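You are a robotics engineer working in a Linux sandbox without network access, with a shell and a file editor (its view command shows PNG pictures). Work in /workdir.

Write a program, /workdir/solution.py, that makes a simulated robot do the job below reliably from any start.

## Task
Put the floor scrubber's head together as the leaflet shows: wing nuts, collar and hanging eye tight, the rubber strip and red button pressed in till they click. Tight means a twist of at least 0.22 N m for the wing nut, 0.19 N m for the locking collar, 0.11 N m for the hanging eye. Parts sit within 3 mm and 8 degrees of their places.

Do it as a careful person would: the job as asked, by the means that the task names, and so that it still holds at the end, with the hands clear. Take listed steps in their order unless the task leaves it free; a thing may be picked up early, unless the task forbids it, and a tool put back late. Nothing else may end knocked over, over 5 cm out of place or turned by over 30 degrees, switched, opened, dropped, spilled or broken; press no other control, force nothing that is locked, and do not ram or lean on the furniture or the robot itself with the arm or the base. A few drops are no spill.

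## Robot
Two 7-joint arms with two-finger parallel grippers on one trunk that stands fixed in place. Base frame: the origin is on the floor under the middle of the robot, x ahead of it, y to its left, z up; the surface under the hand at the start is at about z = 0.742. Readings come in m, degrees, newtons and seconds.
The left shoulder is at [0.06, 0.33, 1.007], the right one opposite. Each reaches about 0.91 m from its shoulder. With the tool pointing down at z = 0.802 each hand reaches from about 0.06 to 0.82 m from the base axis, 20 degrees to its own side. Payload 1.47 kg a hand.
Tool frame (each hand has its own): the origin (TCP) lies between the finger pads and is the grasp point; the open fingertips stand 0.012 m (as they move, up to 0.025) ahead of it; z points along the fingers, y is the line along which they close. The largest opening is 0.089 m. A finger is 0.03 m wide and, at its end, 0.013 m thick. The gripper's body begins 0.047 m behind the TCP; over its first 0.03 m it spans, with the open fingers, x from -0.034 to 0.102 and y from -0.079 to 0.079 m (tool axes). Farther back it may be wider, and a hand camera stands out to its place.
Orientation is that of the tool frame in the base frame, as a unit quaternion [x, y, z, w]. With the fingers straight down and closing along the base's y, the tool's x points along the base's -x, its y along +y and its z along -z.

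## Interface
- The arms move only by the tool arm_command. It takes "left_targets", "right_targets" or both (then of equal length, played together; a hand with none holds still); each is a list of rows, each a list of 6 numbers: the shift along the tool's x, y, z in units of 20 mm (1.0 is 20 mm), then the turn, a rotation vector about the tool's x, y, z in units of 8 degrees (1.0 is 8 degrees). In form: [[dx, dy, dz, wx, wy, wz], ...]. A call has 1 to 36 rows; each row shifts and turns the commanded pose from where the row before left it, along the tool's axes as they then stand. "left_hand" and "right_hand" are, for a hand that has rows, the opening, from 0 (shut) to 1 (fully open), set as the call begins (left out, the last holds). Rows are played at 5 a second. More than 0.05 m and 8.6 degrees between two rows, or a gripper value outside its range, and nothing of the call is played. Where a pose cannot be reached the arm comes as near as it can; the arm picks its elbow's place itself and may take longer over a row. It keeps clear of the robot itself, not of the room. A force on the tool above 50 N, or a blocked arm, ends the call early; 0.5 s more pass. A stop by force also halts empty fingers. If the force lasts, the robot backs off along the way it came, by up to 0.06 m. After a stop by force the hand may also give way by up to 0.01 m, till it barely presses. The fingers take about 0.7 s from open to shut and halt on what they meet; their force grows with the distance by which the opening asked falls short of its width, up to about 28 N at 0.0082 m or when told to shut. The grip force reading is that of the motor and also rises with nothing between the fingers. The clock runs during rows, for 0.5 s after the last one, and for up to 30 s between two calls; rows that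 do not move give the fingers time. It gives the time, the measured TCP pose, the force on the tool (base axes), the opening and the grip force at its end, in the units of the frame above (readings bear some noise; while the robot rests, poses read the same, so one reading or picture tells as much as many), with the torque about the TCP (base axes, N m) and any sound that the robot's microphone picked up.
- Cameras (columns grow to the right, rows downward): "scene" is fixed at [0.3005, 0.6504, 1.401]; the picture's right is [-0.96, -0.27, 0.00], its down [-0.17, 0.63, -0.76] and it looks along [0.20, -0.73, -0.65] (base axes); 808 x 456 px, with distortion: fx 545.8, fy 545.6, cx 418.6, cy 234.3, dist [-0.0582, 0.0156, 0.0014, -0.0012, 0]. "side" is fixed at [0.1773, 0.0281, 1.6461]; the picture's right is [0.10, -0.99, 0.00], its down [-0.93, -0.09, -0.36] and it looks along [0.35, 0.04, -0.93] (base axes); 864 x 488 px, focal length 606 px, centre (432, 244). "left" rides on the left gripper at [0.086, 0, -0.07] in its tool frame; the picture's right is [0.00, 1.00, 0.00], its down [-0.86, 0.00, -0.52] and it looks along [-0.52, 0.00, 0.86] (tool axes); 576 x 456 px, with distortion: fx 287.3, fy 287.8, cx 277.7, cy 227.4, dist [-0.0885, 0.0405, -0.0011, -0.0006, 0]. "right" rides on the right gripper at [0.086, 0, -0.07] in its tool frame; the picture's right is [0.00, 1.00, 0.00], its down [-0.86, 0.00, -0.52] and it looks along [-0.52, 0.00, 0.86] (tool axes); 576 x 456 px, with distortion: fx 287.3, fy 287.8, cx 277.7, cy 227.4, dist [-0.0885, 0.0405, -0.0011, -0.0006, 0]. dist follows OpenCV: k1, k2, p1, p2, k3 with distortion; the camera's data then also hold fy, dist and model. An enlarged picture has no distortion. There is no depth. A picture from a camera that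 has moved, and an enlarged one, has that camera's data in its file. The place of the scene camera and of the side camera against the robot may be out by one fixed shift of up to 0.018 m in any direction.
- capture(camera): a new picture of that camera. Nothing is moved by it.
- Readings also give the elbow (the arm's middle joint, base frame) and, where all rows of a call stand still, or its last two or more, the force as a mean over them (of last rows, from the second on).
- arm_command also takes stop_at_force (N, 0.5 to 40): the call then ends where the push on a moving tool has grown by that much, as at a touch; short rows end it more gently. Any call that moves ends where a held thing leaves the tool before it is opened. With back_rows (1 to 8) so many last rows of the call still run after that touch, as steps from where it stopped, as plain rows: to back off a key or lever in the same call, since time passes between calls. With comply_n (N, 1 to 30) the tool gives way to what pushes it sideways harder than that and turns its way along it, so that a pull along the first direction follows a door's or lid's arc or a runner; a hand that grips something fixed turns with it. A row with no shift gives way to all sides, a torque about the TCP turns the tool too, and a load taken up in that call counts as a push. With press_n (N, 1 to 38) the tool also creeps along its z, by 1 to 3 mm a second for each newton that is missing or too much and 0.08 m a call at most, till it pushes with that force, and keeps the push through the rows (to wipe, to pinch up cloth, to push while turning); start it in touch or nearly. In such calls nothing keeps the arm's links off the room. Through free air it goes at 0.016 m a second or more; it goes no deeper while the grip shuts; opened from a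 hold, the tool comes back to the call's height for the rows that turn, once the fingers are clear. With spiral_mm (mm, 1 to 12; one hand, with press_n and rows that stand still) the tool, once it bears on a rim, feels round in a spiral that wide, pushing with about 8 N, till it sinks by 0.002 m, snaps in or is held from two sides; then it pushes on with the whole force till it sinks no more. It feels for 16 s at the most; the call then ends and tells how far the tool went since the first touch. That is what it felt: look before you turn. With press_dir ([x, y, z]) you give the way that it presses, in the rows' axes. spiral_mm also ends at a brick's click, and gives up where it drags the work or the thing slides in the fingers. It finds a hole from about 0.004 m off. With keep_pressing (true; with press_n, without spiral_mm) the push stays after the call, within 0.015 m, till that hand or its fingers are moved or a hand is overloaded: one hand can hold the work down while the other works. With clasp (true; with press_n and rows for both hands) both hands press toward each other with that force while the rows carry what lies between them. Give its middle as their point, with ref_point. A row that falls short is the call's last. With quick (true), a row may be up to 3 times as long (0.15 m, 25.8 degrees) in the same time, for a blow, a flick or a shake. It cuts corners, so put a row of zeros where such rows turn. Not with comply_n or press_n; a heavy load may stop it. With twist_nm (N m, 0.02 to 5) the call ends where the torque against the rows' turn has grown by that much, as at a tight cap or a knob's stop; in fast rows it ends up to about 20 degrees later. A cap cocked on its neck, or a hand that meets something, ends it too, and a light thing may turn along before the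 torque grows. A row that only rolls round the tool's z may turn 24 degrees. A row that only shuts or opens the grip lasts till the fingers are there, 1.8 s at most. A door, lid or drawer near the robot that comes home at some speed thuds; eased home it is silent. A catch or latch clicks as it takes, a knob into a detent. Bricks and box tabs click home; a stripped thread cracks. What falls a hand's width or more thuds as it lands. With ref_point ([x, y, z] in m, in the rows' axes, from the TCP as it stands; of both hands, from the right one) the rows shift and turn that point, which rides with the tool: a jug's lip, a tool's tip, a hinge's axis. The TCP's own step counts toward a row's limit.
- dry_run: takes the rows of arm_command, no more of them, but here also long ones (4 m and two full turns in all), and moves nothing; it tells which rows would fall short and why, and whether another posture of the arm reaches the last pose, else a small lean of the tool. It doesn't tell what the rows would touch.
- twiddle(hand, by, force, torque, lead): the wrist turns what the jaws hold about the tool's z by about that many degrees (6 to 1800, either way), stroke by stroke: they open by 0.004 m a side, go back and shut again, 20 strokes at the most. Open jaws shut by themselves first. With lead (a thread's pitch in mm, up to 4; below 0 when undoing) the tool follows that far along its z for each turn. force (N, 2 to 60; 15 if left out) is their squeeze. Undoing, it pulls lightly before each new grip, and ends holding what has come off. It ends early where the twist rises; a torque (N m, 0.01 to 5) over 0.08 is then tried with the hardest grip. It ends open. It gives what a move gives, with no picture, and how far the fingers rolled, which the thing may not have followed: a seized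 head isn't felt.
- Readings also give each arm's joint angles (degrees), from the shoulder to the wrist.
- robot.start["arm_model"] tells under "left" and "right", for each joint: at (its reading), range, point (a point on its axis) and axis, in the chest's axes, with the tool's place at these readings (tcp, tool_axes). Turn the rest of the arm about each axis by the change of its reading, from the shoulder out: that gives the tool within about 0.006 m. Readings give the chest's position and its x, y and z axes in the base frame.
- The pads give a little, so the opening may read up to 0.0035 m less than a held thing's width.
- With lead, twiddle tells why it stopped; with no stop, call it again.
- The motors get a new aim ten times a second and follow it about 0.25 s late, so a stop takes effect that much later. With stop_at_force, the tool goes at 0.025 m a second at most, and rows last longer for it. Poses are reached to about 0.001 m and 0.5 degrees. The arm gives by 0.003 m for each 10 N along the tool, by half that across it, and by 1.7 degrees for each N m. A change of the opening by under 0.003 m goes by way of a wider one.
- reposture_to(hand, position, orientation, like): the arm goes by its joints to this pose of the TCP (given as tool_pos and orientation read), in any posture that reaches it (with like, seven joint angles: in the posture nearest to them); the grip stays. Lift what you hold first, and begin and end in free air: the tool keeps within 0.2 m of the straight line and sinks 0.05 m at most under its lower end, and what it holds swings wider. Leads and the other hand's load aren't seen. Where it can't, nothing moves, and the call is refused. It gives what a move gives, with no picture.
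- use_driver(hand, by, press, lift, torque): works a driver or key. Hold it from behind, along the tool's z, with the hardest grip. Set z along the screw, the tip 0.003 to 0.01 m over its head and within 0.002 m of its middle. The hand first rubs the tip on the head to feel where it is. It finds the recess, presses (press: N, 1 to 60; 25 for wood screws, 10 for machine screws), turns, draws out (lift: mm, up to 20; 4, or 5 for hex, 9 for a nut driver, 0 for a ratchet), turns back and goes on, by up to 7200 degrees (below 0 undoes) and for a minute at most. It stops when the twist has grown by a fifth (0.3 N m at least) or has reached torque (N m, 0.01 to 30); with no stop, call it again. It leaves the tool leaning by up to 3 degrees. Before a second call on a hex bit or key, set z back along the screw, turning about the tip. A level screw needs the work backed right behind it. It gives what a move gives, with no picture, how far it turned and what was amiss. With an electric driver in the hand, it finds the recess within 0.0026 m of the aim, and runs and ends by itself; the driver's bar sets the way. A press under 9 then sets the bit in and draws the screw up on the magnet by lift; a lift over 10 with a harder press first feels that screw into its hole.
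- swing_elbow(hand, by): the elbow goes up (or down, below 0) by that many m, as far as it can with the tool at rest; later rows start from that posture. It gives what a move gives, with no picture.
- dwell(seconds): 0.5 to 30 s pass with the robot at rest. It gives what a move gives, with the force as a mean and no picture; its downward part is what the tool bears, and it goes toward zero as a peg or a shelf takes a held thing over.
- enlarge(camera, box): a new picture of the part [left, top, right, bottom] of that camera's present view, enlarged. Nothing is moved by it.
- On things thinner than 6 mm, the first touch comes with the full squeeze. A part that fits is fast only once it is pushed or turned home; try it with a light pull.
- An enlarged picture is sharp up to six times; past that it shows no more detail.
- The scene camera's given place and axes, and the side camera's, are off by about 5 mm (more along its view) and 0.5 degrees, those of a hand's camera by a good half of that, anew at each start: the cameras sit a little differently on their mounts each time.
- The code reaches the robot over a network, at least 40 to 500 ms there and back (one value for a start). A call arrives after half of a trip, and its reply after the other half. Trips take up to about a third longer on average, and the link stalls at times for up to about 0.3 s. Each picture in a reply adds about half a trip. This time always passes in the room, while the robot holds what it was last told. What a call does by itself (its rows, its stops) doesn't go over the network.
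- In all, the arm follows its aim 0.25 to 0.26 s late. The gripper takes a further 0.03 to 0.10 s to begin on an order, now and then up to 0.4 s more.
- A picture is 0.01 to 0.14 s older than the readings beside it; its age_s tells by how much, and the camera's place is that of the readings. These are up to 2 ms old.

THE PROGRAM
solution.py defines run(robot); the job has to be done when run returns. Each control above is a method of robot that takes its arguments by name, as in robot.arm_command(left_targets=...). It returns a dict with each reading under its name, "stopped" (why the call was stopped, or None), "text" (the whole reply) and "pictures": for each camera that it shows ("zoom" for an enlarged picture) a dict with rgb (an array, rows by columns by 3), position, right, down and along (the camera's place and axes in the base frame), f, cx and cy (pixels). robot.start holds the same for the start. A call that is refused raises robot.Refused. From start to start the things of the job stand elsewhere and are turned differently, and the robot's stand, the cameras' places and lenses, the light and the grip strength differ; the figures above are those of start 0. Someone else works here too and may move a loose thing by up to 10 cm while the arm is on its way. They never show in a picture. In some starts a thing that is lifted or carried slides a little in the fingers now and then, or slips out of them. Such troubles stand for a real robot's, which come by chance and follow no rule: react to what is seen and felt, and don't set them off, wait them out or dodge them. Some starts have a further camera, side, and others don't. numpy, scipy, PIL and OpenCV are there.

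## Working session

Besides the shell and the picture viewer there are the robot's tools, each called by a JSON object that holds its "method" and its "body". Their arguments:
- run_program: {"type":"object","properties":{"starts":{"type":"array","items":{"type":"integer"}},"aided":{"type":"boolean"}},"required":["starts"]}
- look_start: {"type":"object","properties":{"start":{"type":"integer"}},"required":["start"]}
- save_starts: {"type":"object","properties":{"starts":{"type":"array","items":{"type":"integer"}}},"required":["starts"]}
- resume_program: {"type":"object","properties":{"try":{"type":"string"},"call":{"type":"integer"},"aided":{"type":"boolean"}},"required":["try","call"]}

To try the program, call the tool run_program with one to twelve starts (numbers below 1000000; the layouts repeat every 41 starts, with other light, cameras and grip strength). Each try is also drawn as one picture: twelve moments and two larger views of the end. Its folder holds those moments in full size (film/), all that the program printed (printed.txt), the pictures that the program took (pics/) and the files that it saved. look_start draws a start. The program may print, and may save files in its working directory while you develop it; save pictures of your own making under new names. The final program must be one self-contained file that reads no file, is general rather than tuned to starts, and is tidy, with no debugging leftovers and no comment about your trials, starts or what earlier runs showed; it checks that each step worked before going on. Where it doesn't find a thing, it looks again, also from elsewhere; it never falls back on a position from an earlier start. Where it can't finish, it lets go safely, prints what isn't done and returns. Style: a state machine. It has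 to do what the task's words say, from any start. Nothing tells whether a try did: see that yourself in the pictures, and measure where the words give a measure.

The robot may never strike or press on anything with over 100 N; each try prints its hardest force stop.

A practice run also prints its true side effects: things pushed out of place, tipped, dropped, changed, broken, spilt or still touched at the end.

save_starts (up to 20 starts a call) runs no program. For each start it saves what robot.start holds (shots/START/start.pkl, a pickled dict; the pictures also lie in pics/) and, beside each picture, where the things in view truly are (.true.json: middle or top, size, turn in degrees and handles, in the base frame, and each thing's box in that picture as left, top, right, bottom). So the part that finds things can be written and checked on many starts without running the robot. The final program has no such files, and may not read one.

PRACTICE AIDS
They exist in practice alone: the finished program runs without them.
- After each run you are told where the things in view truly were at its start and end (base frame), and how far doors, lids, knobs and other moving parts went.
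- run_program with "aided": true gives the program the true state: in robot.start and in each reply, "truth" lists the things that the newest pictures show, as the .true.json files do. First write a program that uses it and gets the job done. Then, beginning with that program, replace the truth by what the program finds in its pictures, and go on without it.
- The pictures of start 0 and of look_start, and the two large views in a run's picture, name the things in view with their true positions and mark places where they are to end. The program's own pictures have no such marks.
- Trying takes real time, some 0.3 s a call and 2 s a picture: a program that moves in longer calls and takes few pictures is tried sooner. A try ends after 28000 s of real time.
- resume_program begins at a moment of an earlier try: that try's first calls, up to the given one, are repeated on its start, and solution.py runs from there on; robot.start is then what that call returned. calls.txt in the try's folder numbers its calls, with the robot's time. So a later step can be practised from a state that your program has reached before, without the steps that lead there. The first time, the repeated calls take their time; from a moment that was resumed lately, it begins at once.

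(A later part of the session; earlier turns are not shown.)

```bash
cd /workdir && cat src/p70_job.py
```

```text
# ---------------------------------------------------------------- the job

MOST_SETBACKS = 10
MOST_HOPS = 18
MOST_DRIFT = 40
HIGH_UP = 1.04


class State(Enum):
    """Each state is the method of Job of that name, which gives the state that follows."""
    SURVEY = 'survey'
    CALIBRATE = 'calibrate'
    SORT = 'sort'
    CHOOSE = 'choose'
    LOOK = 'look'
    PLAN = 'plan'
    MAKE_ROOM = 'make_room'
    PICK = 'pick'
    SET_DOWN = 'set_down'
    CARRY = 'carry'
    INSERT = 'insert'
    INSERT_STRIP = 'insert_strip'
    CHECK = 'check'
    SCREW = 'screw'
    PRESS = 'press'
    RECOVER = 'recover'
    FINISH = 'finish'


class Job:
    def __init__(self, robot):
        readings = dict(robot.start)
        self.arms = [Arm(robot, side, readings) for side in ('left', 'right')]
        self.world = World(self.arms)
        self.part = self.world.parts[0]
        self.setbacks = self.surveys = self.stopovers = 0
        self.calibrated = self.lost = self.room_made = False
        self.scans, self.views, self.doubted = {}, [], []
        self.way = self.origin = self.holder = self.block_goal = None

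    def run(self):
        for arm in self.arms:
            arm.straighten()
        state = State.SURVEY
        while state:
            try:
                state = getattr(self, state.value)()
            except Setback as setback:
                print(f'{self.part.name}, {state.value}: {setback}')
                self.setbacks += 1
                self.lost |= setback.lost
                state = State.RECOVER if self.setbacks < MOST_SETBACKS else State.FINISH

    # ---- moves and looks that the states share

    def travel(self, arm, goal, opening=None, without=None):
        """Takes a hand to a frame, after parking the other one unless that steadies the block."""
        other = self.arms[arm is self.arms[0]]
        if other is not self.holder:
            self.park(other)
        self.cross(arm, goal, opening, without)

    def cross(self, arm, goal, opening=None, without=None):
        if arm.drift > MOST_DRIFT and not arm.load:
            arm.move(*clear_way(self.world, arm, arm.drawn_in(arm.aim.shifted(max(HIGH_UP - arm.aim.p[2], 0) * Z))))
            arm.straighten()
        arm.go(*clear_way(self.world, arm, goal, opening, without), opening=None if arm.load else opening, rest=2)

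    def park(self, arm):
        parked = arm.frame(np.array([0.56, arm.sign * 0.52, HIGH_UP]), 0)
        if arm.aim.gap(parked)[0] > 0.02:
            self.cross(arm, parked)
            if arm.drift > MOST_DRIFT / 3:
                arm.straighten()

    def visit(self, points, without=None, seen=(), arms=None, **options):
        """Brings a hand camera close to the points; gives that arm."""
        arm, tool = viewpoint(self.world, arms or self.arms, points, without, [view.camera.p for view in seen], **options)
        self.travel(arm, tool, LOOKING_OPENING)
        return arm

    def sight_block(self, arm, spot):
        """Finds the block anew from where the hand is; gives the views, that of the spot on the block first."""
        world = self.world
        views = [arm.look(world.block(spot), 0.075)] + [arm.look(world.block((x, 0, 0)), 0.1) for x in (-0.1, 0.1)]
        quality, pose = find_level(BLOCK_KIND, world.block, views, 0.012, 4, world.solids()[1:])
        if quality < 0.3:
            raise Setback('the block is not where it was', lost=True)
        world.block = pose
        return views

    def sight_load(self, arm):
        """Finds how the held part sits in the fingers now."""
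        pose = arm.pose @ arm.load.pose
        pinched = Pose(pose(self.way.grasp.point), arm.pose.R)
        others = [solid for solid in self.world.solids() if solid[0] is not self.part.shape]
        pose = find_in_hand(self.part.kind, pose, pinched, arm.look_over(self.part.shape, pose, 0.012), others)
        arm.load = arm.load._replace(pose=arm.pose.inv @ pose)

    def sight_seat(self, arm):
        """Finds the part's seat anew, unless the camera sees the block's top at too flat an angle."""
        world, base = self.world, self.part.base
        if self.sees_from_above(arm, arm.pose):
            views = self.sight_block(arm, self.part.seat(self.part.entry * Z))
            if base:
                plate = fit(PLATE, world.block @ base.seated, views, (0.6, 0.6, 0, 0, 0, 0.6), FINE, world.solids(base)[1:])
                base.seated = world.block.inv @ plate

    def sees_from_above(self, arm, tool):
        return angle(tool(arm.mount.p) - self.world.seat(self.part).p, Z) < 58

    def holding(self, arm, pose):
        """The tool's frame that puts the held part at a pose over its seat."""
        return self.world.block @ Pose(self.part.seat.p, self.way.goal.pose.R) @ pose @ arm.load.pose.inv

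    def held_pose(self, arm):
        """Where the held part is over its seat."""
        return (self.world.block @ Pose(self.part.seat.p, self.way.goal.pose.R)).inv @ arm.pose @ arm.load.pose

    def let_go(self, arm):
        """Opens the fingers a little, if they hold anything, and lifts them off."""
        arm.load = None
        if arm.squeezing:
            arm.grip(arm.width + 8 * MM)
        if arm is self.holder:
            self.holder = None
        if arm.pose.p[2] < 0.92:
            arm.move(arm.drawn_in(lifted(arm.pose, HOVER)), step=0.012)

    def steady(self, arm, hold, opening):
        """Grips the block by its end."""
        self.travel(arm, lifted(self.world.block @ hold, HOVER), opening)
        self.sight_block(arm, hold.p)
        if arm.feel(self.world.block @ hold, 4, 5 * MM):
            raise Setback('something is in the way beside the block', lost=True)
        self.holder = arm
        if abs(arm.grip(0) - 0.0575) > 4 * MM:
            raise Setback('the fingers missed the block', lost=True)

    # ---- finding everything

    def survey(self):
        """Scans the bench with both hand cameras, each time from slightly different places."""
        dx, dy = 0.04 * turn(Z, 120 * self.surveys)[0, :2] * bool(self.surveys)
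        self.surveys += 1
        for arm, y in zip(self.arms, (0.22, -0.10)):
            area = np.array(list(itertools.product(np.linspace(0.43, 0.79, 7), y + np.linspace(-0.28, 0.28, 10), [0.75])))
            near, far = np.array([0.55 + dx, y + dy, 1.09]), np.array([0.62 - abs(dx), y - dy, 1.08])
            self.scans[arm] = []
            for tool in (arm.frame(near, -140 * arm.sign), arm.frame(far, -heading(far - arm.shoulder), unit(0.1 * X - Z))):
                self.travel(arm, arm.drawn_in(tool), 0.0)
                self.scans[arm].append(arm.scan(area, 2.7))
        views = sum(self.scans.values(), [])
        blocks = search(BLOCK_KIND, BLOCK_KIND.stances(BLOCK_LEVEL - 0.0225), views, (0.47, -0.25), (0.78, 0.33), count=3)
        if not blocks:
            raise Setback('the block was not seen', lost=True)
        self.world.block = best_fit(BLOCK_KIND, blocks, views, LEVEL)[1] if self.calibrated else blocks[0]
        if not self.calibrated:
            level = BOARD_KIND.around(Pose(BOARD_LEVEL * Z), 4)
            self.world.board = search(BOARD_KIND, level, views, (0.5, -0.15), (0.75, 0.25), [(BLOCK, self.world.block)])[0]
        self.lost = False
        return State.SORT if self.calibrated else State.CALIBRATE

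    def calibrate(self):
        """Measures how each camera sits on its hand, by looking at the block from three sides."""
        world = self.world
        for arm in self.arms[::-1]:
            along = arm.sign * np.sign(world.block.R[1, 0]) * X
            views, guesses = [], []
            for spin in np.array([-105, 0, 105]) * arm.sign:
                self.visit(world.block([0.03 * along]), arms=[arm], distance=0.1, spins=(spin - 15, spin, spin + 15))
                pair = [arm.look(world.block(x * along), 0.11) for x in (0.09, -0.04)]
                level = find_level(BLOCK_KIND, world.block, pair, 0.016, 4)[1]
                starts = [level.shifted(further * MM * unit(level.p - pair[0].camera.p)) for further in (-5, 0, 5)]
                views += pair
                guesses += [best_fit(BLOCK_KIND, starts, pair, ASKEW)[1]] * 2
            block, mount = calibrate(BLOCK, level, guesses, views)
            if min(agreement(BLOCK, block, views[k:k + 2]) for k in (0, 2, 4)) < 0.3:
                raise Setback('the views of the block do not agree', lost=True)
            world.block, arm.mount = block, mount
            for view in self.scans[arm]:
                view.mount = mount
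        block = [(BLOCK, world.block)]
        world.board = find_level(BOARD_KIND, world.board, sum(self.scans.values(), []), 0.015, 2, block)[1]
        top = world.board(list(itertools.product(np.linspace(-0.1, 0.1, 20), np.linspace(-0.22, 0.22, 44), [0])))
        for arm, scans in self.scans.items():
            tones = np.concatenate([view.tones_at(top)[view.sees(top, block)] for view in scans])
            arm.wood = arm.wood + np.median(tones, axis=0)[1:]
            for view in scans:
                view.adjust(arm.mount, arm.wood)
        self.calibrated = True
        return State.SORT

    def sort(self):
        dropped = self.part.kind if self.origin else None
        sort_out(self.world, sum(self.scans.values(), []), self.doubted, dropped)
        return State.CHOOSE

    def choose(self):
        """Goes on with the first part of the leaflet that is not done."""
        part = next((part for part in self.world.parts if not part.done), None)
        if part is None:
            return State.FINISH
        if part is not self.part:
            self.part, self.setbacks, self.stopovers, self.room_made, self.origin = part, 0, 0, False, None
        return State.CHECK if part.seated else State.LOOK

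    # ---- taking a part to its seat

    def look(self):
        """Measures the loose part closely, from two sides."""
        part = self.part
        if not part.lying:
            raise Setback('it was not seen', lost=True)
        self.views = []
        for _ in range(2):
            arm = self.visit(part.lying(part.shape.skin), part, self.views)
            self.views += arm.look_over(part.shape, part.lying, 0.03)
        quality, pose = find_part(part.kind, part.lying, self.views, self.world.solids(part))
        if quality < 0.25:
            self.doubted.append((part.kind, part.lying(part.shape.centre)))
            raise Setback('it is not where it was seen', lost=True)
        part.lying = pose
        return State.PLAN

    def followable(self, ways, frame):
        """The first of the ways that the arm can really follow; after setbacks the very first are passed over."""
        passed = None
        for count, way in enumerate(itertools.islice(ways, 20)):
            start = picking_frame(way.arm, self.part.lying, way.grasp, way.start)
            ends = [frame @ pose @ way.grasp.tool for pose in way.goal.passes]
            if way.arm.can_follow(lifted(start, HOVER), start, lifted(ends[0], HOVER), *ends):
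                passed = way
                if count >= self.setbacks - 1:
                    break
        return passed

    def plan(self):
        """Chooses hand and grasp: straight to the seat if that can be, else by way of a stopover."""
        world, part = self.world, self.part
        self.way = self.followable(carries_to_seat(world, part), world.block)
        cost = self.way.cost if self.way else np.inf
        if cost > 12 and not self.room_made and world.block.gap(part.lying)[0] < 0.18:
            self.block_goal, eased = elbow_room(world, part)
            if eased < cost - 4:
                return State.MAKE_ROOM
        if not self.way and self.stopovers < 4:
            self.stopovers += 1
            self.way = self.followable(detours(world, part), Pose())
        if not self.way:
            raise Setback('no hand can take it as it lies', lost=True)
        return State.PICK

    def make_room(self):
        """Slides the block a little away from the part."""
        self.room_made = True
        shift = self.block_goal.p - self.world.block.p
        options = [(cost, arm, hold, opening) for arm in self.arms for cost, hold, opening in holds(self.world, arm)[:1]]
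        if options:
            _, arm, hold, opening = min(options, key=lambda option: option[0])
            self.steady(arm, hold, opening)
            arm.feel(arm.pose.shifted(shift), 10, 3 * MM)
            self.world.block = arm.pose @ hold.inv
            self.world.block = Pose([*self.world.block.p[:2], BLOCK_LEVEL], turn(Z, heading(self.world.block.R[:, 0])))
            self.let_go(arm)
            self.sight_block(arm, hold.p)
        return State.LOOK

    def pick(self):
        """Takes a last look from just above the part, comes down on it feeling its way, grips and lifts."""
        part, (_, arm, grasp, start, goal) = self.part, self.way
        self.travel(arm, lifted(picking_frame(arm, part.lying, grasp, start), HOVER), grasp.opening)
        views, others = arm.look_over(part.shape, part.lying, 0.02), self.world.solids(part)
        part.lying = fit(part.shape, part.lying, views + self.views, (0.7, 0.7, 0.5, 0, 0, 2), FINE, others)
        shown = np.any([view.sees(part.lying(part.shape.skin), others) for view in views], axis=0).mean()
        if shown > 0.4 and merit(part.kind, part.lying, views, others) < 0.13:
            raise Setback('it has been moved', lost=True)
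        tool = picking_frame(arm, part.lying, grasp, start)
        if not arm.feel(lifted(tool, 5 * MM), 3, 4 * MM):
            arm.feel(tool, 2.5)
        if arm.pose.gap(tool)[0] > 3.5 * MM:
            raise Setback('the fingers met something on the way down')
        if abs(arm.grip(0) - grasp.width) > min(3.5 * MM, 0.6 * grasp.width):
            raise Setback('the fingers did not close on it as expected')
        held = arm.pose.inv @ part.lying.spun(start[0])
        point = held(grasp.point)
        held = held.turned(swing(held.R @ grasp.tool.R[:, 1], Y), point).shifted(-point[1] * Y)
        arm.load, self.origin, part.lying = Load(part.shape, held, arm.width), arm.pose @ held, None
        arm.clicked = False
        arm.go(lifted(tool, HOVER), step=0.007, rest=2)
        self.sight_load(arm)
        return State.SET_DOWN if goal.side is None else State.CARRY

    def put_down(self, arm, pose):
        """Sets the held part down at a pose on the bench."""
        tool = pose @ arm.load.pose.inv
        self.travel(arm, lifted(tool, HOVER))
        if not arm.feel(lifted(tool, 5 * MM), 3, 4 * MM):
            arm.feel(lifted(tool, -1.5 * MM), 2)
        self.part.lying = arm.pose @ arm.load.pose
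        self.let_go(arm)

    def set_down(self):
        self.put_down(self.way.arm, self.way.goal.pose)
        return State.LOOK

    def carry(self):
        """Brings the part over its seat, and measures both there."""
        world, part, arm = self.world, self.part, self.way.arm
        over = Pose((part.entry + 0.016) * Z)
        if not self.sees_from_above(arm, self.holding(arm, over)):
            self.visit(world.seat(part)([part.entry * Z]), arms=[arm], distance=0.09)
            self.sight_seat(arm)
            self.sight_load(arm)
        self.travel(arm, self.holding(arm, over))
        self.sight_seat(arm)
        self.sight_load(arm)
        if arm.strain(self.holding(arm, Pose()), slack=0.008) == np.inf:
            raise Setback('it has turned too far in the fingers')
        return State.INSERT_STRIP if part.shape is STRIP else State.INSERT

    def release_in_seat(self, arm):
        part, height = self.part, self.held_pose(arm).p[2]
        part.seated = Pose(part.seat.p + min(height, part.rest) * Z, self.way.goal.pose.R)
        part.fast = arm.clicked
        self.let_go(arm)
        return State.CHECK

    def insert(self):
        """Lowers the part into its seat; where it meets the rim, lifts it, measures again and tries close by."""
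        part, arm = self.part, self.way.arm
        for hop in range(MOST_HOPS):
            aside = 0.4 * MM * np.sqrt(max(hop - 1, 0)) * turn(Z, 137.5 * hop)[0]
            arm.go(self.holding(arm, Pose(aside + (part.entry + 2.5 * MM) * Z)), step=0.008)
            bottom = self.holding(arm, Pose(aside + (part.rest - 0.7 * MM) * Z))
            arm.feel(bottom, 2)
            if part.enough < self.held_pose(arm).p[2] < part.entry - 1.5 * MM:
                arm.feel(bottom, 5)
            if self.held_pose(arm).p[2] < part.enough:
                return self.release_in_seat(arm)
            arm.go(self.holding(arm, Pose((part.entry + 5 * MM) * Z)), step=0.005, rest=2)
            if hop % 3 == 0:
                self.sight_seat(arm)
            self.sight_load(arm)
        arm.go(self.holding(arm, Pose((part.entry + 0.016) * Z)))
        raise Setback('it does not go in')

    def insert_strip(self):
        """Sets one corner into the slot, squares the strip up in it, slides it to the end and lowers the rest."""
        part, arm, side = self.part, self.way.arm, self.way.goal.side

        def at(along, aside, height, pitch=STRIP_PITCH, roll=STRIP_ROLL):
            return self.holding(arm, strip_by_corner(side, along, aside, height, pitch, roll))

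        for _ in range(4):
            arm.go(at(4, -1.4, 10), at(4, -1.4, 3), step=0.006)
            arm.feel(at(4, -1.4, -4), 2)
            touch = self.held_pose(arm)((-0.1, side * 2.9 * MM, 0))[2] / MM
            arm.move(at(4, 1.4, touch - 0.7), at(4, 0.6, -3.5, roll=0), step=1 * MM, twist=2.5)
            arm.move(at(-2.5, 0.3, -3.5, roll=0), step=2 * MM)
            arm.move(at(-2.5, 0.2, -3.5, 0, 0), twist=0.7)
            arm.feel(at(-2.5, 0.2, -11.5, 0, 0), 7)
            if not arm.clicked:
                self.sight_load(arm)
            if arm.clicked or self.held_pose(arm)([(-0.1, 0, 0), (0.1, 0, 0)])[:, 2].max() < part.enough:
                return self.release_in_seat(arm)
            arm.go(lifted(arm.pose, 0.022), step=0.005, rest=2)
            self.sight_seat(arm)
            self.sight_load(arm)
        raise Setback('it does not go in')

    # ---- making it fast

    def check(self):
        """Looks from two sides at how the part sits, and tells from that what is left to do."""
        world, part, views = self.world, self.part, []
        for _ in range(2):
            arm = self.visit((world.block @ part.seated)(part.shape.skin[part.shape.skin[:, 2] > 0.012]), part, views)
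            views += self.sight_block(arm, part.seated(part.shape.centre))[:3 if part.shape.radius > 0.05 else 1]
        quality, seated = find_seated(world, part, views)
        height = seated.p[2]
        if quality < 0.2 or np.linalg.norm((seated.p - part.seat.p)[:2]) > 2.5 * MM or angle(seated.axis, Z) > 7 \
                or height > part.enough + 1 * MM:
            if not part.engaged:
                part.lying, part.seated = world.block @ seated, None
            raise Setback('it does not sit in its seat', lost=part.engaged)
        part.seated = Pose(seated.p, turn(Z, heading(seated.R[:, 0])))
        if not part.fast and (part.thread or part.pressed_at):
            return State.SCREW if part.thread else State.PRESS
        if height > part.home + 1.8 * MM:
            part.fast = False
            if not part.engaged:
                part.lying, part.seated = world.block @ seated, None
            raise Setback('it is not fully home')
        part.seated.p[2], part.done = part.home, True
        return State.CHOOSE

    def screw(self):
        """Turns the part down by half turns, while the other hand steadies the block, until the twist is there."""
        world, part, thread = self.world, self.part, self.part.thread
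        ways = screwings(world, part)
        if not ways:
            raise Setback('the hands have no room to turn it', lost=True)
        _, worker, holder, hold, opening, axis, last = ways[min(self.setbacks // 2, len(ways) - 1)]
        self.steady(holder, hold, opening)
        height = part.seated.p[2]

        def at(spin):
            return turning_frame(worker, part, world.seat(part)(height * Z), spin, axis)

        wings = heading((world.block @ part.seated).R[:, 0]) - heading(at(0).R[:, 0])
        spin = last + 180 - (0 if part.kind.round else (last - wings) % 180)
        self.travel(worker, lifted(at(spin), HOVER), thread.opening * MM)
        self.sight_block(worker, part.seated.p)
        if worker.feel(at(spin), 4, 4 * MM):
            raise Setback('the fingers met something on the way down')
        part.engaged, turns, twists = True, 0.0, []
        while not part.fast:
            if turns > (part.rest - part.home) / (thread.pitch * MM) + 3:
                raise Setback('it does not get tight')
            if abs(worker.grip(0) - thread.width * MM) > 0.5 * thread.width * MM:
                raise Setback('the fingers did not close on it as expected')
            part.fast = self.stroke(worker, last, height - part.home < 0.7 * thread.pitch * MM, twists)
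            now = worker.spin(worker.pose)
            turns += (spin - now) / 360
            height, spin = max(height - thread.pitch * MM * (spin - now) / 360, part.home), now
            part.seated = Pose(part.seat.p + height * Z, turn(Z, heading(world.block.R.T @ worker.pose.R[:, 0])))
            if not part.fast and spin < last + 4:
                worker.turn_back(lifted(at(spin), BACKSTROKE_LIFT), at(spin + 180), thread.opening * MM)
                spin += 180
        self.let_go(worker)
        self.cross(worker, worker.drawn_in(lifted(worker.pose, 0.03)))
        self.let_go(holder)
        return State.CHECK

    def stroke(self, arm, last, near_home, twists):
        """Turns the gripped part as far as the spin `last`, in small steps once it is snug; tells whether it is tight.

        `twists` are those measured since it became snug.
        """
        thread = self.part.thread
        if not twists and not arm.roll(arm.spin(arm.pose) - last, thread.pitch * MM, 8 if near_home else 20, twist_nm=0.12):
            if arm.twist(1) < 0.12:
                return False
        while True:
            twists.append(arm.twist(3))
            if twists[-1] > thread.twist or (len(twists) >= 8 and np.mean(twists[-8:]) > 0.8 * thread.twist):
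                return True
            if len(twists) >= 6 and max(twists[-6:]) < 0.07:
                twists.clear()
                return False
            if arm.spin(arm.pose) < last + 4:
                return False
            arm.roll(5, 0, 5)

    def press(self):
        """Presses on the part with shut fingers, harder each time, until it clicks."""
        world, part = self.world, self.part
        for force, point in itertools.product((10, 25), part.pressed_at):
            ways = pressings(world, part, point)
            if not ways:
                raise Setback('no hand has room to press it', lost=True)
            _, arm, tool = ways[0]
            self.travel(arm, lifted(tool, 0.02), 0.0)
            arm.clicked, part.engaged = False, True
            arm.go(lifted(tool, 4 * MM), step=0.008)
            arm.feel(lifted(tool, part.home - part.seated.p[2] - 0.4 * MM * force - 2 * MM), force)
            arm.go(lifted(tool, 0.02), step=0.012)
            if arm.clicked:
                break
        part.fast = True
        return State.CHECK

    # ---- when things go wrong, and the end

    def recover(self):
        """Puts back what is held and frees the hands; then looks for whatever has been lost sight of."""
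        for arm in sorted(self.arms, key=lambda arm: arm is self.holder):
            if arm.load:
                arm.move(arm.drawn_in(lifted(arm.pose, 0.02)), step=0.007)
                self.put_down(arm, self.origin)
            self.let_go(arm)
        return State.SURVEY if self.lost else State.CHOOSE

    def finish(self):
        """Leaves the hands empty and clear, and tells what is not done."""
        for arm in sorted(self.arms, key=lambda arm: arm is self.holder):
            if arm.load:
                arm.move(arm.pose.shifted((BOARD_LEVEL - arm.pose.p[2]) * Z), step=3 * MM, stop_at_force=3)
            self.let_go(arm)
        for arm in self.arms:
            try:
                self.park(arm)
            except Setback:
                arm.move(arm.drawn_in(lifted(arm.pose, 0.1)))
        missing = [part.name for part in self.world.parts if not part.done]
        print('Not done: ' + ', '.join(missing) if missing else 'The scrubber head is put together.')


def run(robot):
    Job(robot).run()
```

```bash
cd /workdir && cat src/p20_shapes.py src/p30_vision.py
```

```text
# ---------------------------------------------------------------- shapes of the parts (mm)

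def lathe(profile, sides=32):
    """Faces of a solid of revolution about z; its (radius, height) profile runs anticlockwise."""
    rim = [(np.cos(a), np.sin(a)) for a in np.linspace(0, 2 * np.pi, sides + 1)]
    faces = []
    for (r0, z0), (r1, z1) in zip(profile, profile[1:] + profile[:1]):
        for (c0, s0), (c1, s1) in zip(rim, rim[1:]) if r0 or r1 else []:
            face = [(r0 * c0, r0 * s0, z0), (r0 * c1, r0 * s1, z0), (r1 * c1, r1 * s1, z1), (r1 * c0, r1 * s0, z1)]
            faces.append(np.array(face[1:] if not r0 else face[:3] if not r1 else face))
    return faces


def prism(outline, z0, z1):
    """Faces of a convex, anticlockwise outline drawn out from z0 to z1."""
    sides = [[(*a, z0), (*b, z0), (*b, z1), (*a, z1)] for a, b in zip(outline, outline[1:] + outline[:1])]
    return [np.array(f, float) for f in sides + [[(*a, z1) for a in outline], [(*a, z0) for a in outline[::-1]]]]


def rectangle(x0, x1, y0, y1):
    return [(x0, y0), (x1, y0), (x1, y1), (x0, y1)]


def circle(x, y, r, sides=24):
    return [(x + r * np.cos(a), y + r * np.sin(a)) for a in np.arange(sides) * 2 * np.pi / sides]


def placed(faces, p=(0, 0, 0), R=None):
    return [Pose(p, R)(f) for f in faces]


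def box(x0, x1, y0, y1, z0, z1, rounding=0.0):
    """A box as its frame, its half sizes and the radius of its upright edges."""
    low, high = np.array([[x0, y0, z0], [x1, y1, z1]]) * MM
    return Pose((low + high) / 2), (high - low) / 2, rounding * MM


def post(x, y, radius, z0, z1):
    return box(x - radius, x + radius, y - radius, y + radius, z0, z1, radius)


def moved(boxes, pose, margin=0.0):
    return [(pose @ frame, half + margin, max(rounding + margin, 0)) for frame, half, rounding in boxes]


def dotted(boxes, spacing):
    """Points all over the faces of the boxes."""
    points = []
    for frame, half, rounding in boxes:
        grid = np.array(list(itertools.product(*[np.linspace(-1, 1, int(2 * h / spacing) + 2) for h in half])))
        dots = grid[np.abs(grid).max(1) == 1] * half
        corner = dots[:, :2] - np.clip(dots[:, :2], rounding - half[:2], half[:2] - rounding)
        dots[:, :2] -= unit(corner) * np.maximum(np.linalg.norm(corner, axis=1, keepdims=True) - rounding, 0)
        points.append(frame(dots))
    return np.concatenate(points)


class Shape:
    """Points along the edges of a solid, from which its outline in any view is picked.

    `openings` are (outline, height) pairs: the rims of holes in a face that looks up.
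    `boxes` are the room that it takes up. A solid that is `dark` shows no edges within its outline.
    """

    def __init__(self, faces, spacing, openings=(), boxes=(), dark=False):
        self.boxes = list(boxes)
        self.dots = dotted(boxes, 7 * MM) if boxes else None
        edges, triangles = {}, []
        for f in faces:
            normal = unit(np.cross(f[1] - f[0], f[2] - f[0]))
            triangles += [f[[0, i, i + 1]] for i in range(1, len(f) - 1)]
            for a, b in zip(f, np.roll(f, -1, 0)):
                key = frozenset((tuple(a.round(4) + 0), tuple(b.round(4) + 0)))
                edges.setdefault(key, [a, b, spacing]).append(normal)
        lines = [(*e, e[3] @ e[4] < 0.82 and not dark) for e in edges.values() if len(e) == 5 and e[3] @ e[4] < 0.9999]
        for outline, z in openings:
            ring = np.array([(*a, z) for a in outline])
            lines += [(a, b, spacing, Z, Z, True) for a, b in zip(ring, np.roll(ring, -1, 0))]
        rows = []
        for a, b, step, n1, n2, sharp in lines:
            count = max(1, round(np.linalg.norm(b - a) / step))
            stretch = (b - a) / count * MM
            rows += [np.r_[a * MM + stretch * (i + 0.5), stretch, n1, n2, sharp] for i in range(count)]
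        rows = np.array(rows)
        self.points, self.stretches, self.n1, self.n2 = np.split(rows[:, :12], 4, axis=1)
        self.sharp = rows[:, 12] > 0
        self.triangles = np.array(triangles) * MM
        self.centre = (self.points.min(0) + self.points.max(0)) / 2
        self.radius = float(np.linalg.norm(self.points - self.centre, axis=1).max())
        self.corners = np.unique(self.triangles.reshape(-1, 3).round(6), axis=0)
        self.skin = self.sprinkle(30)

    def sprinkle(self, count):
        """So many points spread evenly over the surface."""
        a, b, c = self.triangles.transpose(1, 0, 2)
        area = np.cumsum(np.linalg.norm(np.cross(b - a, c - a), axis=1))
        k = np.searchsorted(area, (np.arange(count) + 0.5) / count * area[-1])
        u, v = (np.arange(count)[:, None] * [0.7549, 0.5698] + 0.5).T[..., None] % 1
        return a[k] + np.sqrt(u) * ((b - a)[k] + v * (c - b)[k])

    def hides(self, eye, points):
        """Which of the points the solid hides from the eye, all in its own frame."""
        a, b, c = (self.triangles[:, i] - eye for i in range(3))
        normal = np.cross(b - a, c - a)
        depth = np.einsum('ij,ij->i', normal, a)
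        front = depth < 0
        a, b, c, normal, depth = a[front], b[front], c[front], normal[front], depth[front]
        rays = points - eye
        rays = (rays - 0.3 * MM * unit(rays)).T
        hit = normal @ rays < depth[:, None]
        for u, v in ((a, b), (b, c), (c, a)):
            hit &= np.cross(u, v) @ rays <= 0
        return hit.any(0)

    def facing(self, eye):
        """Indices of the edge points that would show from the eye if nothing hid them."""
        sight = eye - self.points
        f1, f2 = np.einsum('ij,ij->i', self.n1, sight) > 0, np.einsum('ij,ij->i', self.n2, sight) > 0
        return np.flatnonzero((f1 != f2) | (self.sharp & f1))

    def outline(self, eye):
        index = self.facing(eye)
        return index[~self.hides(eye, self.points[index])]


ON_EDGE = turn(X, 90)
STUDS = [(-60, -7), (60, -7)]
EYE_HOLE, BUTTON_HOLE, SLOT_Y = (-118, -7), (118, -7), 21
STUD = lathe([(0, 0), (2.95, 0), (2.95, 18.7), (2, 20.1), (0, 20.1)], 16)
WING = placed(prism([(6, 0.2), (16.85, 12.5), (16.5, 18.6), (12, 19.5), (4.4, 8.6)], -1.45, 1.45), R=ON_EDGE)

BLOCK = Shape(prism(rectangle(-135, 135, -28.9, 28.9), -22.5, 0) + [f for s in STUDS for f in placed(STUD, (*s, 0))],
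              2.0, [(circle(*EYE_HOLE, 2.95), 0), (circle(*BUTTON_HOLE, 5.37), 0),
                    (rectangle(-100.3, 100.3, SLOT_Y - 3.33, SLOT_Y + 3.33), 0)],
              [box(-135, 135, -29, 29, -52, 0)] + [post(*s, 3, 0, 20) for s in STUDS])
PLATE = Shape(prism(rectangle(-73.9, 73.9, -16.9, 16.9), 0, 4.9)
              + lathe([(15, 4.9), (15, 42.6), (13.9, 43.6), (12.4, 43.6), (12.4, 4.9)]),
              2.0, [(circle(x, 0, 3.7), 4.9) for x in (-60, 60)], [box(-74, 74, -17, 17, 0, 5), post(0, 0, 15.5, 5, 44)])
NUT = Shape(lathe([(3.35, 0), (7, 0), (5.65, 9.85), (3.35, 9.85)], 24) + WING + placed(WING, R=turn(Z, 180)), 1.0,
            boxes=[post(0, 0, 7, 0, 10), box(-17, 17, -1.5, 1.5, 3, 20)])
COLLET = Shape(lathe([(10.2, 0), (11.8, 0), (11.8, 11.6), (15.1, 11.6), (13.5, 20.7), (10.2, 20.7)]), 1.5,
               boxes=[post(0, 0, 11.6, 0, 12), post(0, 0, 15.2, 12, 21)])
COLLAR = Shape(lathe([(16, 0), (20, 0), (20, 20.35), (18.6, 22), (11.6, 22), (11.6, 18.4), (16, 18.4)]), 1.5,
               boxes=[post(0, 0, 20, 0, 22)])
EYE = Shape(lathe([(0, 0), (1.95, 0), (1.95, 9.4), (6, 9.4), (6, 10.9), (0, 10.9)], 16)
            + placed(lathe(circle(10.45, 0, 2.25, 16)), (0, 0, 23.5), ON_EDGE), 1.5,
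            boxes=[post(0, 0, 2.2, 0, 9), post(0, 0, 6, 8.5, 10.7), box(-12.8, 12.8, -2.3, 2.3, 10.7, 36.3)])
BUTTON = Shape(lathe([(0, 0), (4.2, 0), (5, 1), (5, 8.9), (9, 8.9), (9, 16.15), (7.2, 18), (0, 18)]), 1.5,
               boxes=[post(0, 0, 5, 0, 9), post(0, 0, 9, 9, 18)])
STRIP = Shape(placed(prism([(-2.9, 0), (2.9, 0), (2.9, 24.6), (1.15, 32), (-1.15, 32), (-2.9, 24.6)], -100, 100),
                     R=turn(Z, 90) @ ON_EDGE), 2.5, boxes=[box(-100, 100, -3, 3, 0, 32)], dark=True)

# The board that the job lies on; all that is fixed on and around it is given from the middle of its top.
BOARD_LEVEL, BLOCK_LEVEL = 0.744, 0.796
BOARD = Shape(prism(rectangle(-110, 110, -225, 225), -4, 0) + prism(rectangle(-73, -44, -146.5, -117.5), 0, 11)
              + prism(rectangle(-70.5, -46.5, -204, -180), 0, 11),
              3.0, [(circle(x, y, 3.8), 0) for x in (-101.5, 101.5) for y in (-216.5, 216.5)])
GROUND = [box(-900, 900, -900, 900, -200, -4), box(-110, 110, -225, 225, -20, 0), box(-110, 110, 240, 700, -20, 0),
          box(-450, -40, -800, -258, -20, 0)]
LEAFLETS = (moved([box(0, 30, -215, 700, 0, 325)], Pose((0.116, 0, 0), turn(Y, 36)))
            + moved([box(0, 30, -800, -335, 0, 325)], Pose((0.018, 0, 0), turn(Y, 36))))
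HOLDERS = [box(-73, -44, -146.5, -117.5, 0, 11), box(-70.5, -46.5, -204, -180, 0, 11), post(19.5, 190, 5, 0, 10),
           post(19.5, -190, 5, 0, 10), box(72, 98, 2, 22, 0, 16), box(72, 98, 148, 168, 0, 16)]
OTHER_JOBS = [post(-50, 325, 11, 0, 27), box(-78, 52, 390, 532, 0, 8), post(-15, 460, 60, 0, 155),
              post(-160, -293, 12, 0, 168), post(-160, -353, 12, 0, 168), box(-177, -137, -377, -273, 0, 16),
              box(-330, -235, -365, -280, 0, 78), box(-450, -40, -800, -380, 0, 60)]
CLIPS = Pose((0.085, 0.085, 0), turn(Z, 90))

# One finger: its frame lies in the middle of the pad's front edge, z along the tool and y away from the other pad.
FINGER = Shape(prism(rectangle(-15.6, 15.6, -0.2, 7.8), -40, 0.6) + prism(rectangle(-10, 10, 7, 14.5), -45, -7)
               + prism(rectangle(-16, 16, 0, 32), -75, -35), 10.0,
               boxes=[box(-15, 15, 0, 7.5, -39, 0)]
               + moved([box(-12.5, 12.5, -11, 0, -50, 0)], Pose((0, 0.013, -0.009), turn(X, 21))))
PALM = [box(-8, 8, -79, 79, -85, -41), box(-34, 34, -50, 50, -150, -45), box(30, 110, -18, 18, -130, -65),
        box(-58, -30, -25, 25, -120, -80)]
WRIST = [post(0, 0, 50, -310, -150)]
FINGER_DOTS = dotted(FINGER.boxes, 6 * MM)
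HAND_DOTS = np.r_[dotted(moved(PALM, Pose(), 2 * MM), 17 * MM), dotted(WRIST, 24 * MM)]


def fingertip(width):
    """How far the fingertips stand ahead of the tool's point at this opening."""
    return np.sqrt(0.055 ** 2 - (width / 2 - 0.009) ** 2) - 0.030


def fingers(width):
    """The frames of the two fingers on the tool."""
    return [Pose((0, side * width / 2, fingertip(width)), turn(Z, 90 - 90 * side)) for side in (1, -1)]


def hand_boxes(width):
    return PALM + WRIST + [part for finger in fingers(width) for part in moved(FINGER.boxes, finger)]


@functools.lru_cache(maxsize=32)
def hand_dots(*widths):
    """Points all over the hand, with the fingers at each of these openings."""
    return np.concatenate([HAND_DOTS] + [finger(FINGER_DOTS) for width in widths for finger in fingers(width)])


# ---------------------------------------------------------------- pictures and model fitting

class View:
    """An undistorted picture, with the tool's frame when it was taken and the camera's frame on the tool."""

    def __init__(self, picture, tool, mount, wood):
        self.tool, self.mount, self.wood = tool, mount, wood
        self.rgb = picture['rgb']
        self.f, self.centre = picture['f'], np.array([picture['cx'], picture['cy']]) - 0.5
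        self.size = np.array(self.rgb.shape[1::-1])
        self.blind = []
        self._slopes = self._tones = None

    @property
    def camera(self):
        return self.tool @ self.mount

    def project(self, points):
        q = self.camera.inv(points)
        return q[..., :2] / np.maximum(q[..., 2:], 1e-3) * self.f + self.centre

    def scale(self, point):
        """Pixels for each metre at that point."""
        return self.f / max(self.camera.inv(point)[2], 0.02)

    def sees(self, points, others=()):
        """Which points lie in the picture, hidden neither by the fingers nor by other (shape, pose) pairs."""
        pixels = self.project(points)
        seen = np.all((pixels > 3) & (pixels < self.size - 4), axis=-1)
        columns, rows = pixels[seen].astype(int).T
        seen[seen] = self.rgb[rows, columns].any(1)
        for shape, pose in [*self.blind, *others]:
            if seen.any():
                seen[seen] = ~shape.hides(pose.inv(self.camera.p), pose.inv(points[seen]))
        return seen

    def slopes(self):
        """Colour gradients along the columns and rows, of the logarithm so that shade matters little."""
        if self._slopes is None:
            image = cv2.GaussianBlur(np.log(self.rgb.astype(np.float32) + 25), (0, 0), 0.8)
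            self._slopes = [cv2.Scharr(image, -1, dx, 1 - dx, scale=1 / 32) for dx in (1, 0)]
        return self._slopes

    def tones(self):
        """Brightness, redness and yellowness of each pixel, against those of the wooden board."""
        if self._tones is None:
            r, g, b = np.log(self.rgb.astype(np.float32) + 8).transpose(2, 0, 1)
            tones = np.dstack([(r + g + b) / 3, r - g - self.wood[0], g - b - self.wood[1]]).astype(np.float32)
            some = tones[::8, ::8]
            tones[..., 0] -= np.average(some[..., 0], weights=np.exp(-(some[..., 1:] ** 2).sum(2) / 0.003) + 1e-4)
            self._tones = tones
        return self._tones

    def adjust(self, mount, wood):
        self.mount, self.wood, self._tones = mount, wood, None

    def tones_at(self, points):
        pixels = self.project(points).astype(np.float32)
        return cv2.remap(self.tones(), pixels[None], None, cv2.INTER_LINEAR, borderMode=cv2.BORDER_REPLICATE)[0]

    def contour(self, shape, pose, others=()):
        """The shape's visible edge points, with their pixels, normals and drawn lengths in the picture."""
        index = shape.outline(pose.inv(self.camera.p))
        index = index[self.sees(pose(shape.points[index]), others)]
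        points = pose(shape.points[index])
        pixels = self.project(points)
        along = self.project(points + shape.stretches[index] @ pose.R.T) - pixels
        return points, pixels, unit(along[:, ::-1] * [1, -1]), np.linalg.norm(along, axis=1)

    def edge_profiles(self, pixels, normals, reach):
        """How clearly an edge crosses each normal (0 to 1, and raw), pixel by pixel to both sides."""
        steps = np.arange(-reach, reach + 1)
        line = pixels[:, None] + steps[:, None] * normals[:, None]
        tangents = normals[:, ::-1] * [1, -1]
        gx, gy = (sum(cv2.remap(g, (line + k * tangents[:, None]).astype(np.float32), None, cv2.INTER_LINEAR)
                      for k in (-1.5, 0, 1.5)) / 3 for g in self.slopes())
        across = np.linalg.norm(gx * normals[:, None, :1] + gy * normals[:, None, 1:], axis=2)
        whole = np.sqrt((gx ** 2 + gy ** 2).sum(2)) + 1e-6
        return across ** 2 / (across ** 2 + EDGE_CONTRAST ** 2) * (across / whole) ** 8, across

    def edge_offsets(self, pixels, normals, spread):
        """For each contour point the way to the likeliest edge, in pixels, and how clear that edge is."""
        reach = int(np.ceil(2.5 * spread)) + 1
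        clear, raw = self.edge_profiles(pixels, normals, reach)
        steps = np.arange(1 - reach, reach)
        before, here, after = raw[:, :-2], raw[:, 1:-1], raw[:, 2:]
        merit = clear[:, 1:-1] * ((here >= before) & (here > after))
        best = (merit * here ** 0.25 * np.exp(-0.5 * (steps / spread) ** 2)).argmax(1)
        pick = np.arange(len(pixels)), best
        fine = 0.5 * (before - after)[pick] / np.minimum((before - 2 * here + after)[pick], -1e-9)
        return steps[best] + np.clip(fine, -0.5, 0.5), merit[pick]


EDGE_CONTRAST = 0.025
EDGE_NOISE = 0.12 * MM

# How far a fit may be expected to shift (mm) and turn (degrees), and over how many mm it looks for edges.
LEVEL, UPRIGHT = (6, 6, 0, 0, 0, 12), (6, 6, 3, 0, 0, 12)
ASKEW, FREE = (6, 6, 4, 0.5, 0.5, 3), (4, 4, 3, 10, 10, 12)
COARSE, FINE = (3.0, 2.0, 1.2, 0.7), (1.2, 0.7, 0.4, 0.25, 0.15)


def measure_edges(view, shape, pose, spread, others=()):
    """Matches of a shape's contour with the picture: points, pixels' normals, offsets in pixels and weights."""
    points, pixels, normals, lengths = view.contour(shape, pose, others)
    if len(points) < 5:
        return None
    spread = max(spread * view.scale(pose(shape.centre)), 1.2)
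    offsets, clear = view.edge_offsets(pixels, normals, spread)
    return points, normals, offsets, lengths / lengths.mean() * clear / (1 + (offsets / spread) ** 2) ** 2


def pixel_slopes(view, points, normals):
    """How far each contour pixel moves along its normal for a shift of its point."""
    camera = view.camera
    q = camera.inv(points)
    inner = np.c_[normals, -np.einsum('ij,ij->i', normals, q[:, :2]) / q[:, 2]]
    return (inner * view.f / q[:, 2:]) @ camera.R.T


def fit(shape, pose, views, leeway, spreads, others=(), frame=None):
    """Draws the shape onto the edges in the views; the leeway holds along the axes of `frame`."""
    frame = frame or Pose(pose(shape.centre))
    scale = np.r_[np.multiply(leeway[:3], MM), np.radians(leeway[3:])]
    inner, x = frame.inv @ pose, np.zeros(6)
    for spread in np.repeat(spreads, 2) * MM:
        pivot = frame(x[:3] * scale[:3])
        H, g = np.eye(6), -x
        for view in views:
            found = measure_edges(view, shape, pose, spread, others)
            if found:
                points, normals, offsets, weights = found
                slopes = pixel_slopes(view, points, normals)
                J = np.c_[slopes @ frame.R, np.cross(points - pivot, slopes) @ frame.R] * scale
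                noise = max(max(EDGE_NOISE, 0.3 * spread) * view.scale(pivot), 0.5)
                weights = weights * min(0.3, 14 / len(weights)) / noise ** 2
                H = H + J.T @ (J * weights[:, None])
                g = g + J.T @ (offsets * weights)
        x = x + np.linalg.solve(H, g)
        pose = frame @ Pose().nudged(x * scale) @ inner
    return pose


def all_round(values, normals, weights):
    """The weighted mean of values along a contour, lowered where only edges of one direction bear it out."""
    weights = weights / weights.sum()
    sizes, axes = np.linalg.eigh((normals.T * weights) @ normals)
    u, v = (normals @ axes / np.sqrt(sizes + 0.01)).T
    mean, c, s = np.tensordot(np.array([u * u + v * v, u * u - v * v, 2 * u * v]) * weights / 2, values, 1)
    return mean - 0.6 * np.hypot(c, s)


def agreement(shape, pose, views, others=(), slack=0.2 * MM):
    """About the share of the shape's visible contour that lies on edges in the views."""
    shares, weights = [0.0], [0.3 * shape.radius]
    for view in views:
        points, pixels, normals, lengths = view.contour(shape, pose, others)
        if len(points) >= 5:
            scale = view.scale(pose(shape.centre))
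            spread = max(slack * scale, 1.0)
            offsets, clear = view.edge_offsets(pixels, normals, spread)
            shares.append(all_round(clear * np.exp(-0.5 * (offsets / spread) ** 2), normals, lengths))
            weights.append(lengths.sum() / scale)
    return float(np.average(shares, weights=weights))


def calibrate(shape, start, guesses, views):
    """Fits a level shape and the camera's frame on the tool together, from a free fit in each view; gives both."""
    first = views[0].mount
    leeway = np.r_[20 * MM, 20 * MM, 0.1, np.full(3, 3 * MM), np.full(3, 0.004)]

    def frames(x):
        step = x * leeway
        return start.nudged(np.r_[step[:2], 0, 0, 0, step[2]]), first.nudged(step[3:])

    def misses(x, matches):
        pose, mount = frames(x)
        rows = [4 * x]
        for view, points, pixels, normals, weights in matches:
            view.mount = mount
            rows.append(((view.project(pose(points)) - pixels) * normals).sum(1) * np.sqrt(weights))
        return np.concatenate(rows)

    x = np.zeros(9)
    for spread in (0.2, 0.4, 0.3, 0.2, 0.15):
        matches = []
        for view, guess in zip(views, guesses):
            found = measure_edges(view, shape, guess, spread * MM)
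            if found:
                points, normals, offsets, weights = found
                matches.append((view, guess.inv(points), view.project(points) + offsets[:, None] * normals,
                                normals, weights))
        x = least_squares(misses, x, args=(matches,), loss='soft_l1').x
        pose, mount = frames(x)
        guesses = [pose] * len(views)
        for view in views:
            view.mount = mount
    return pose, mount
```

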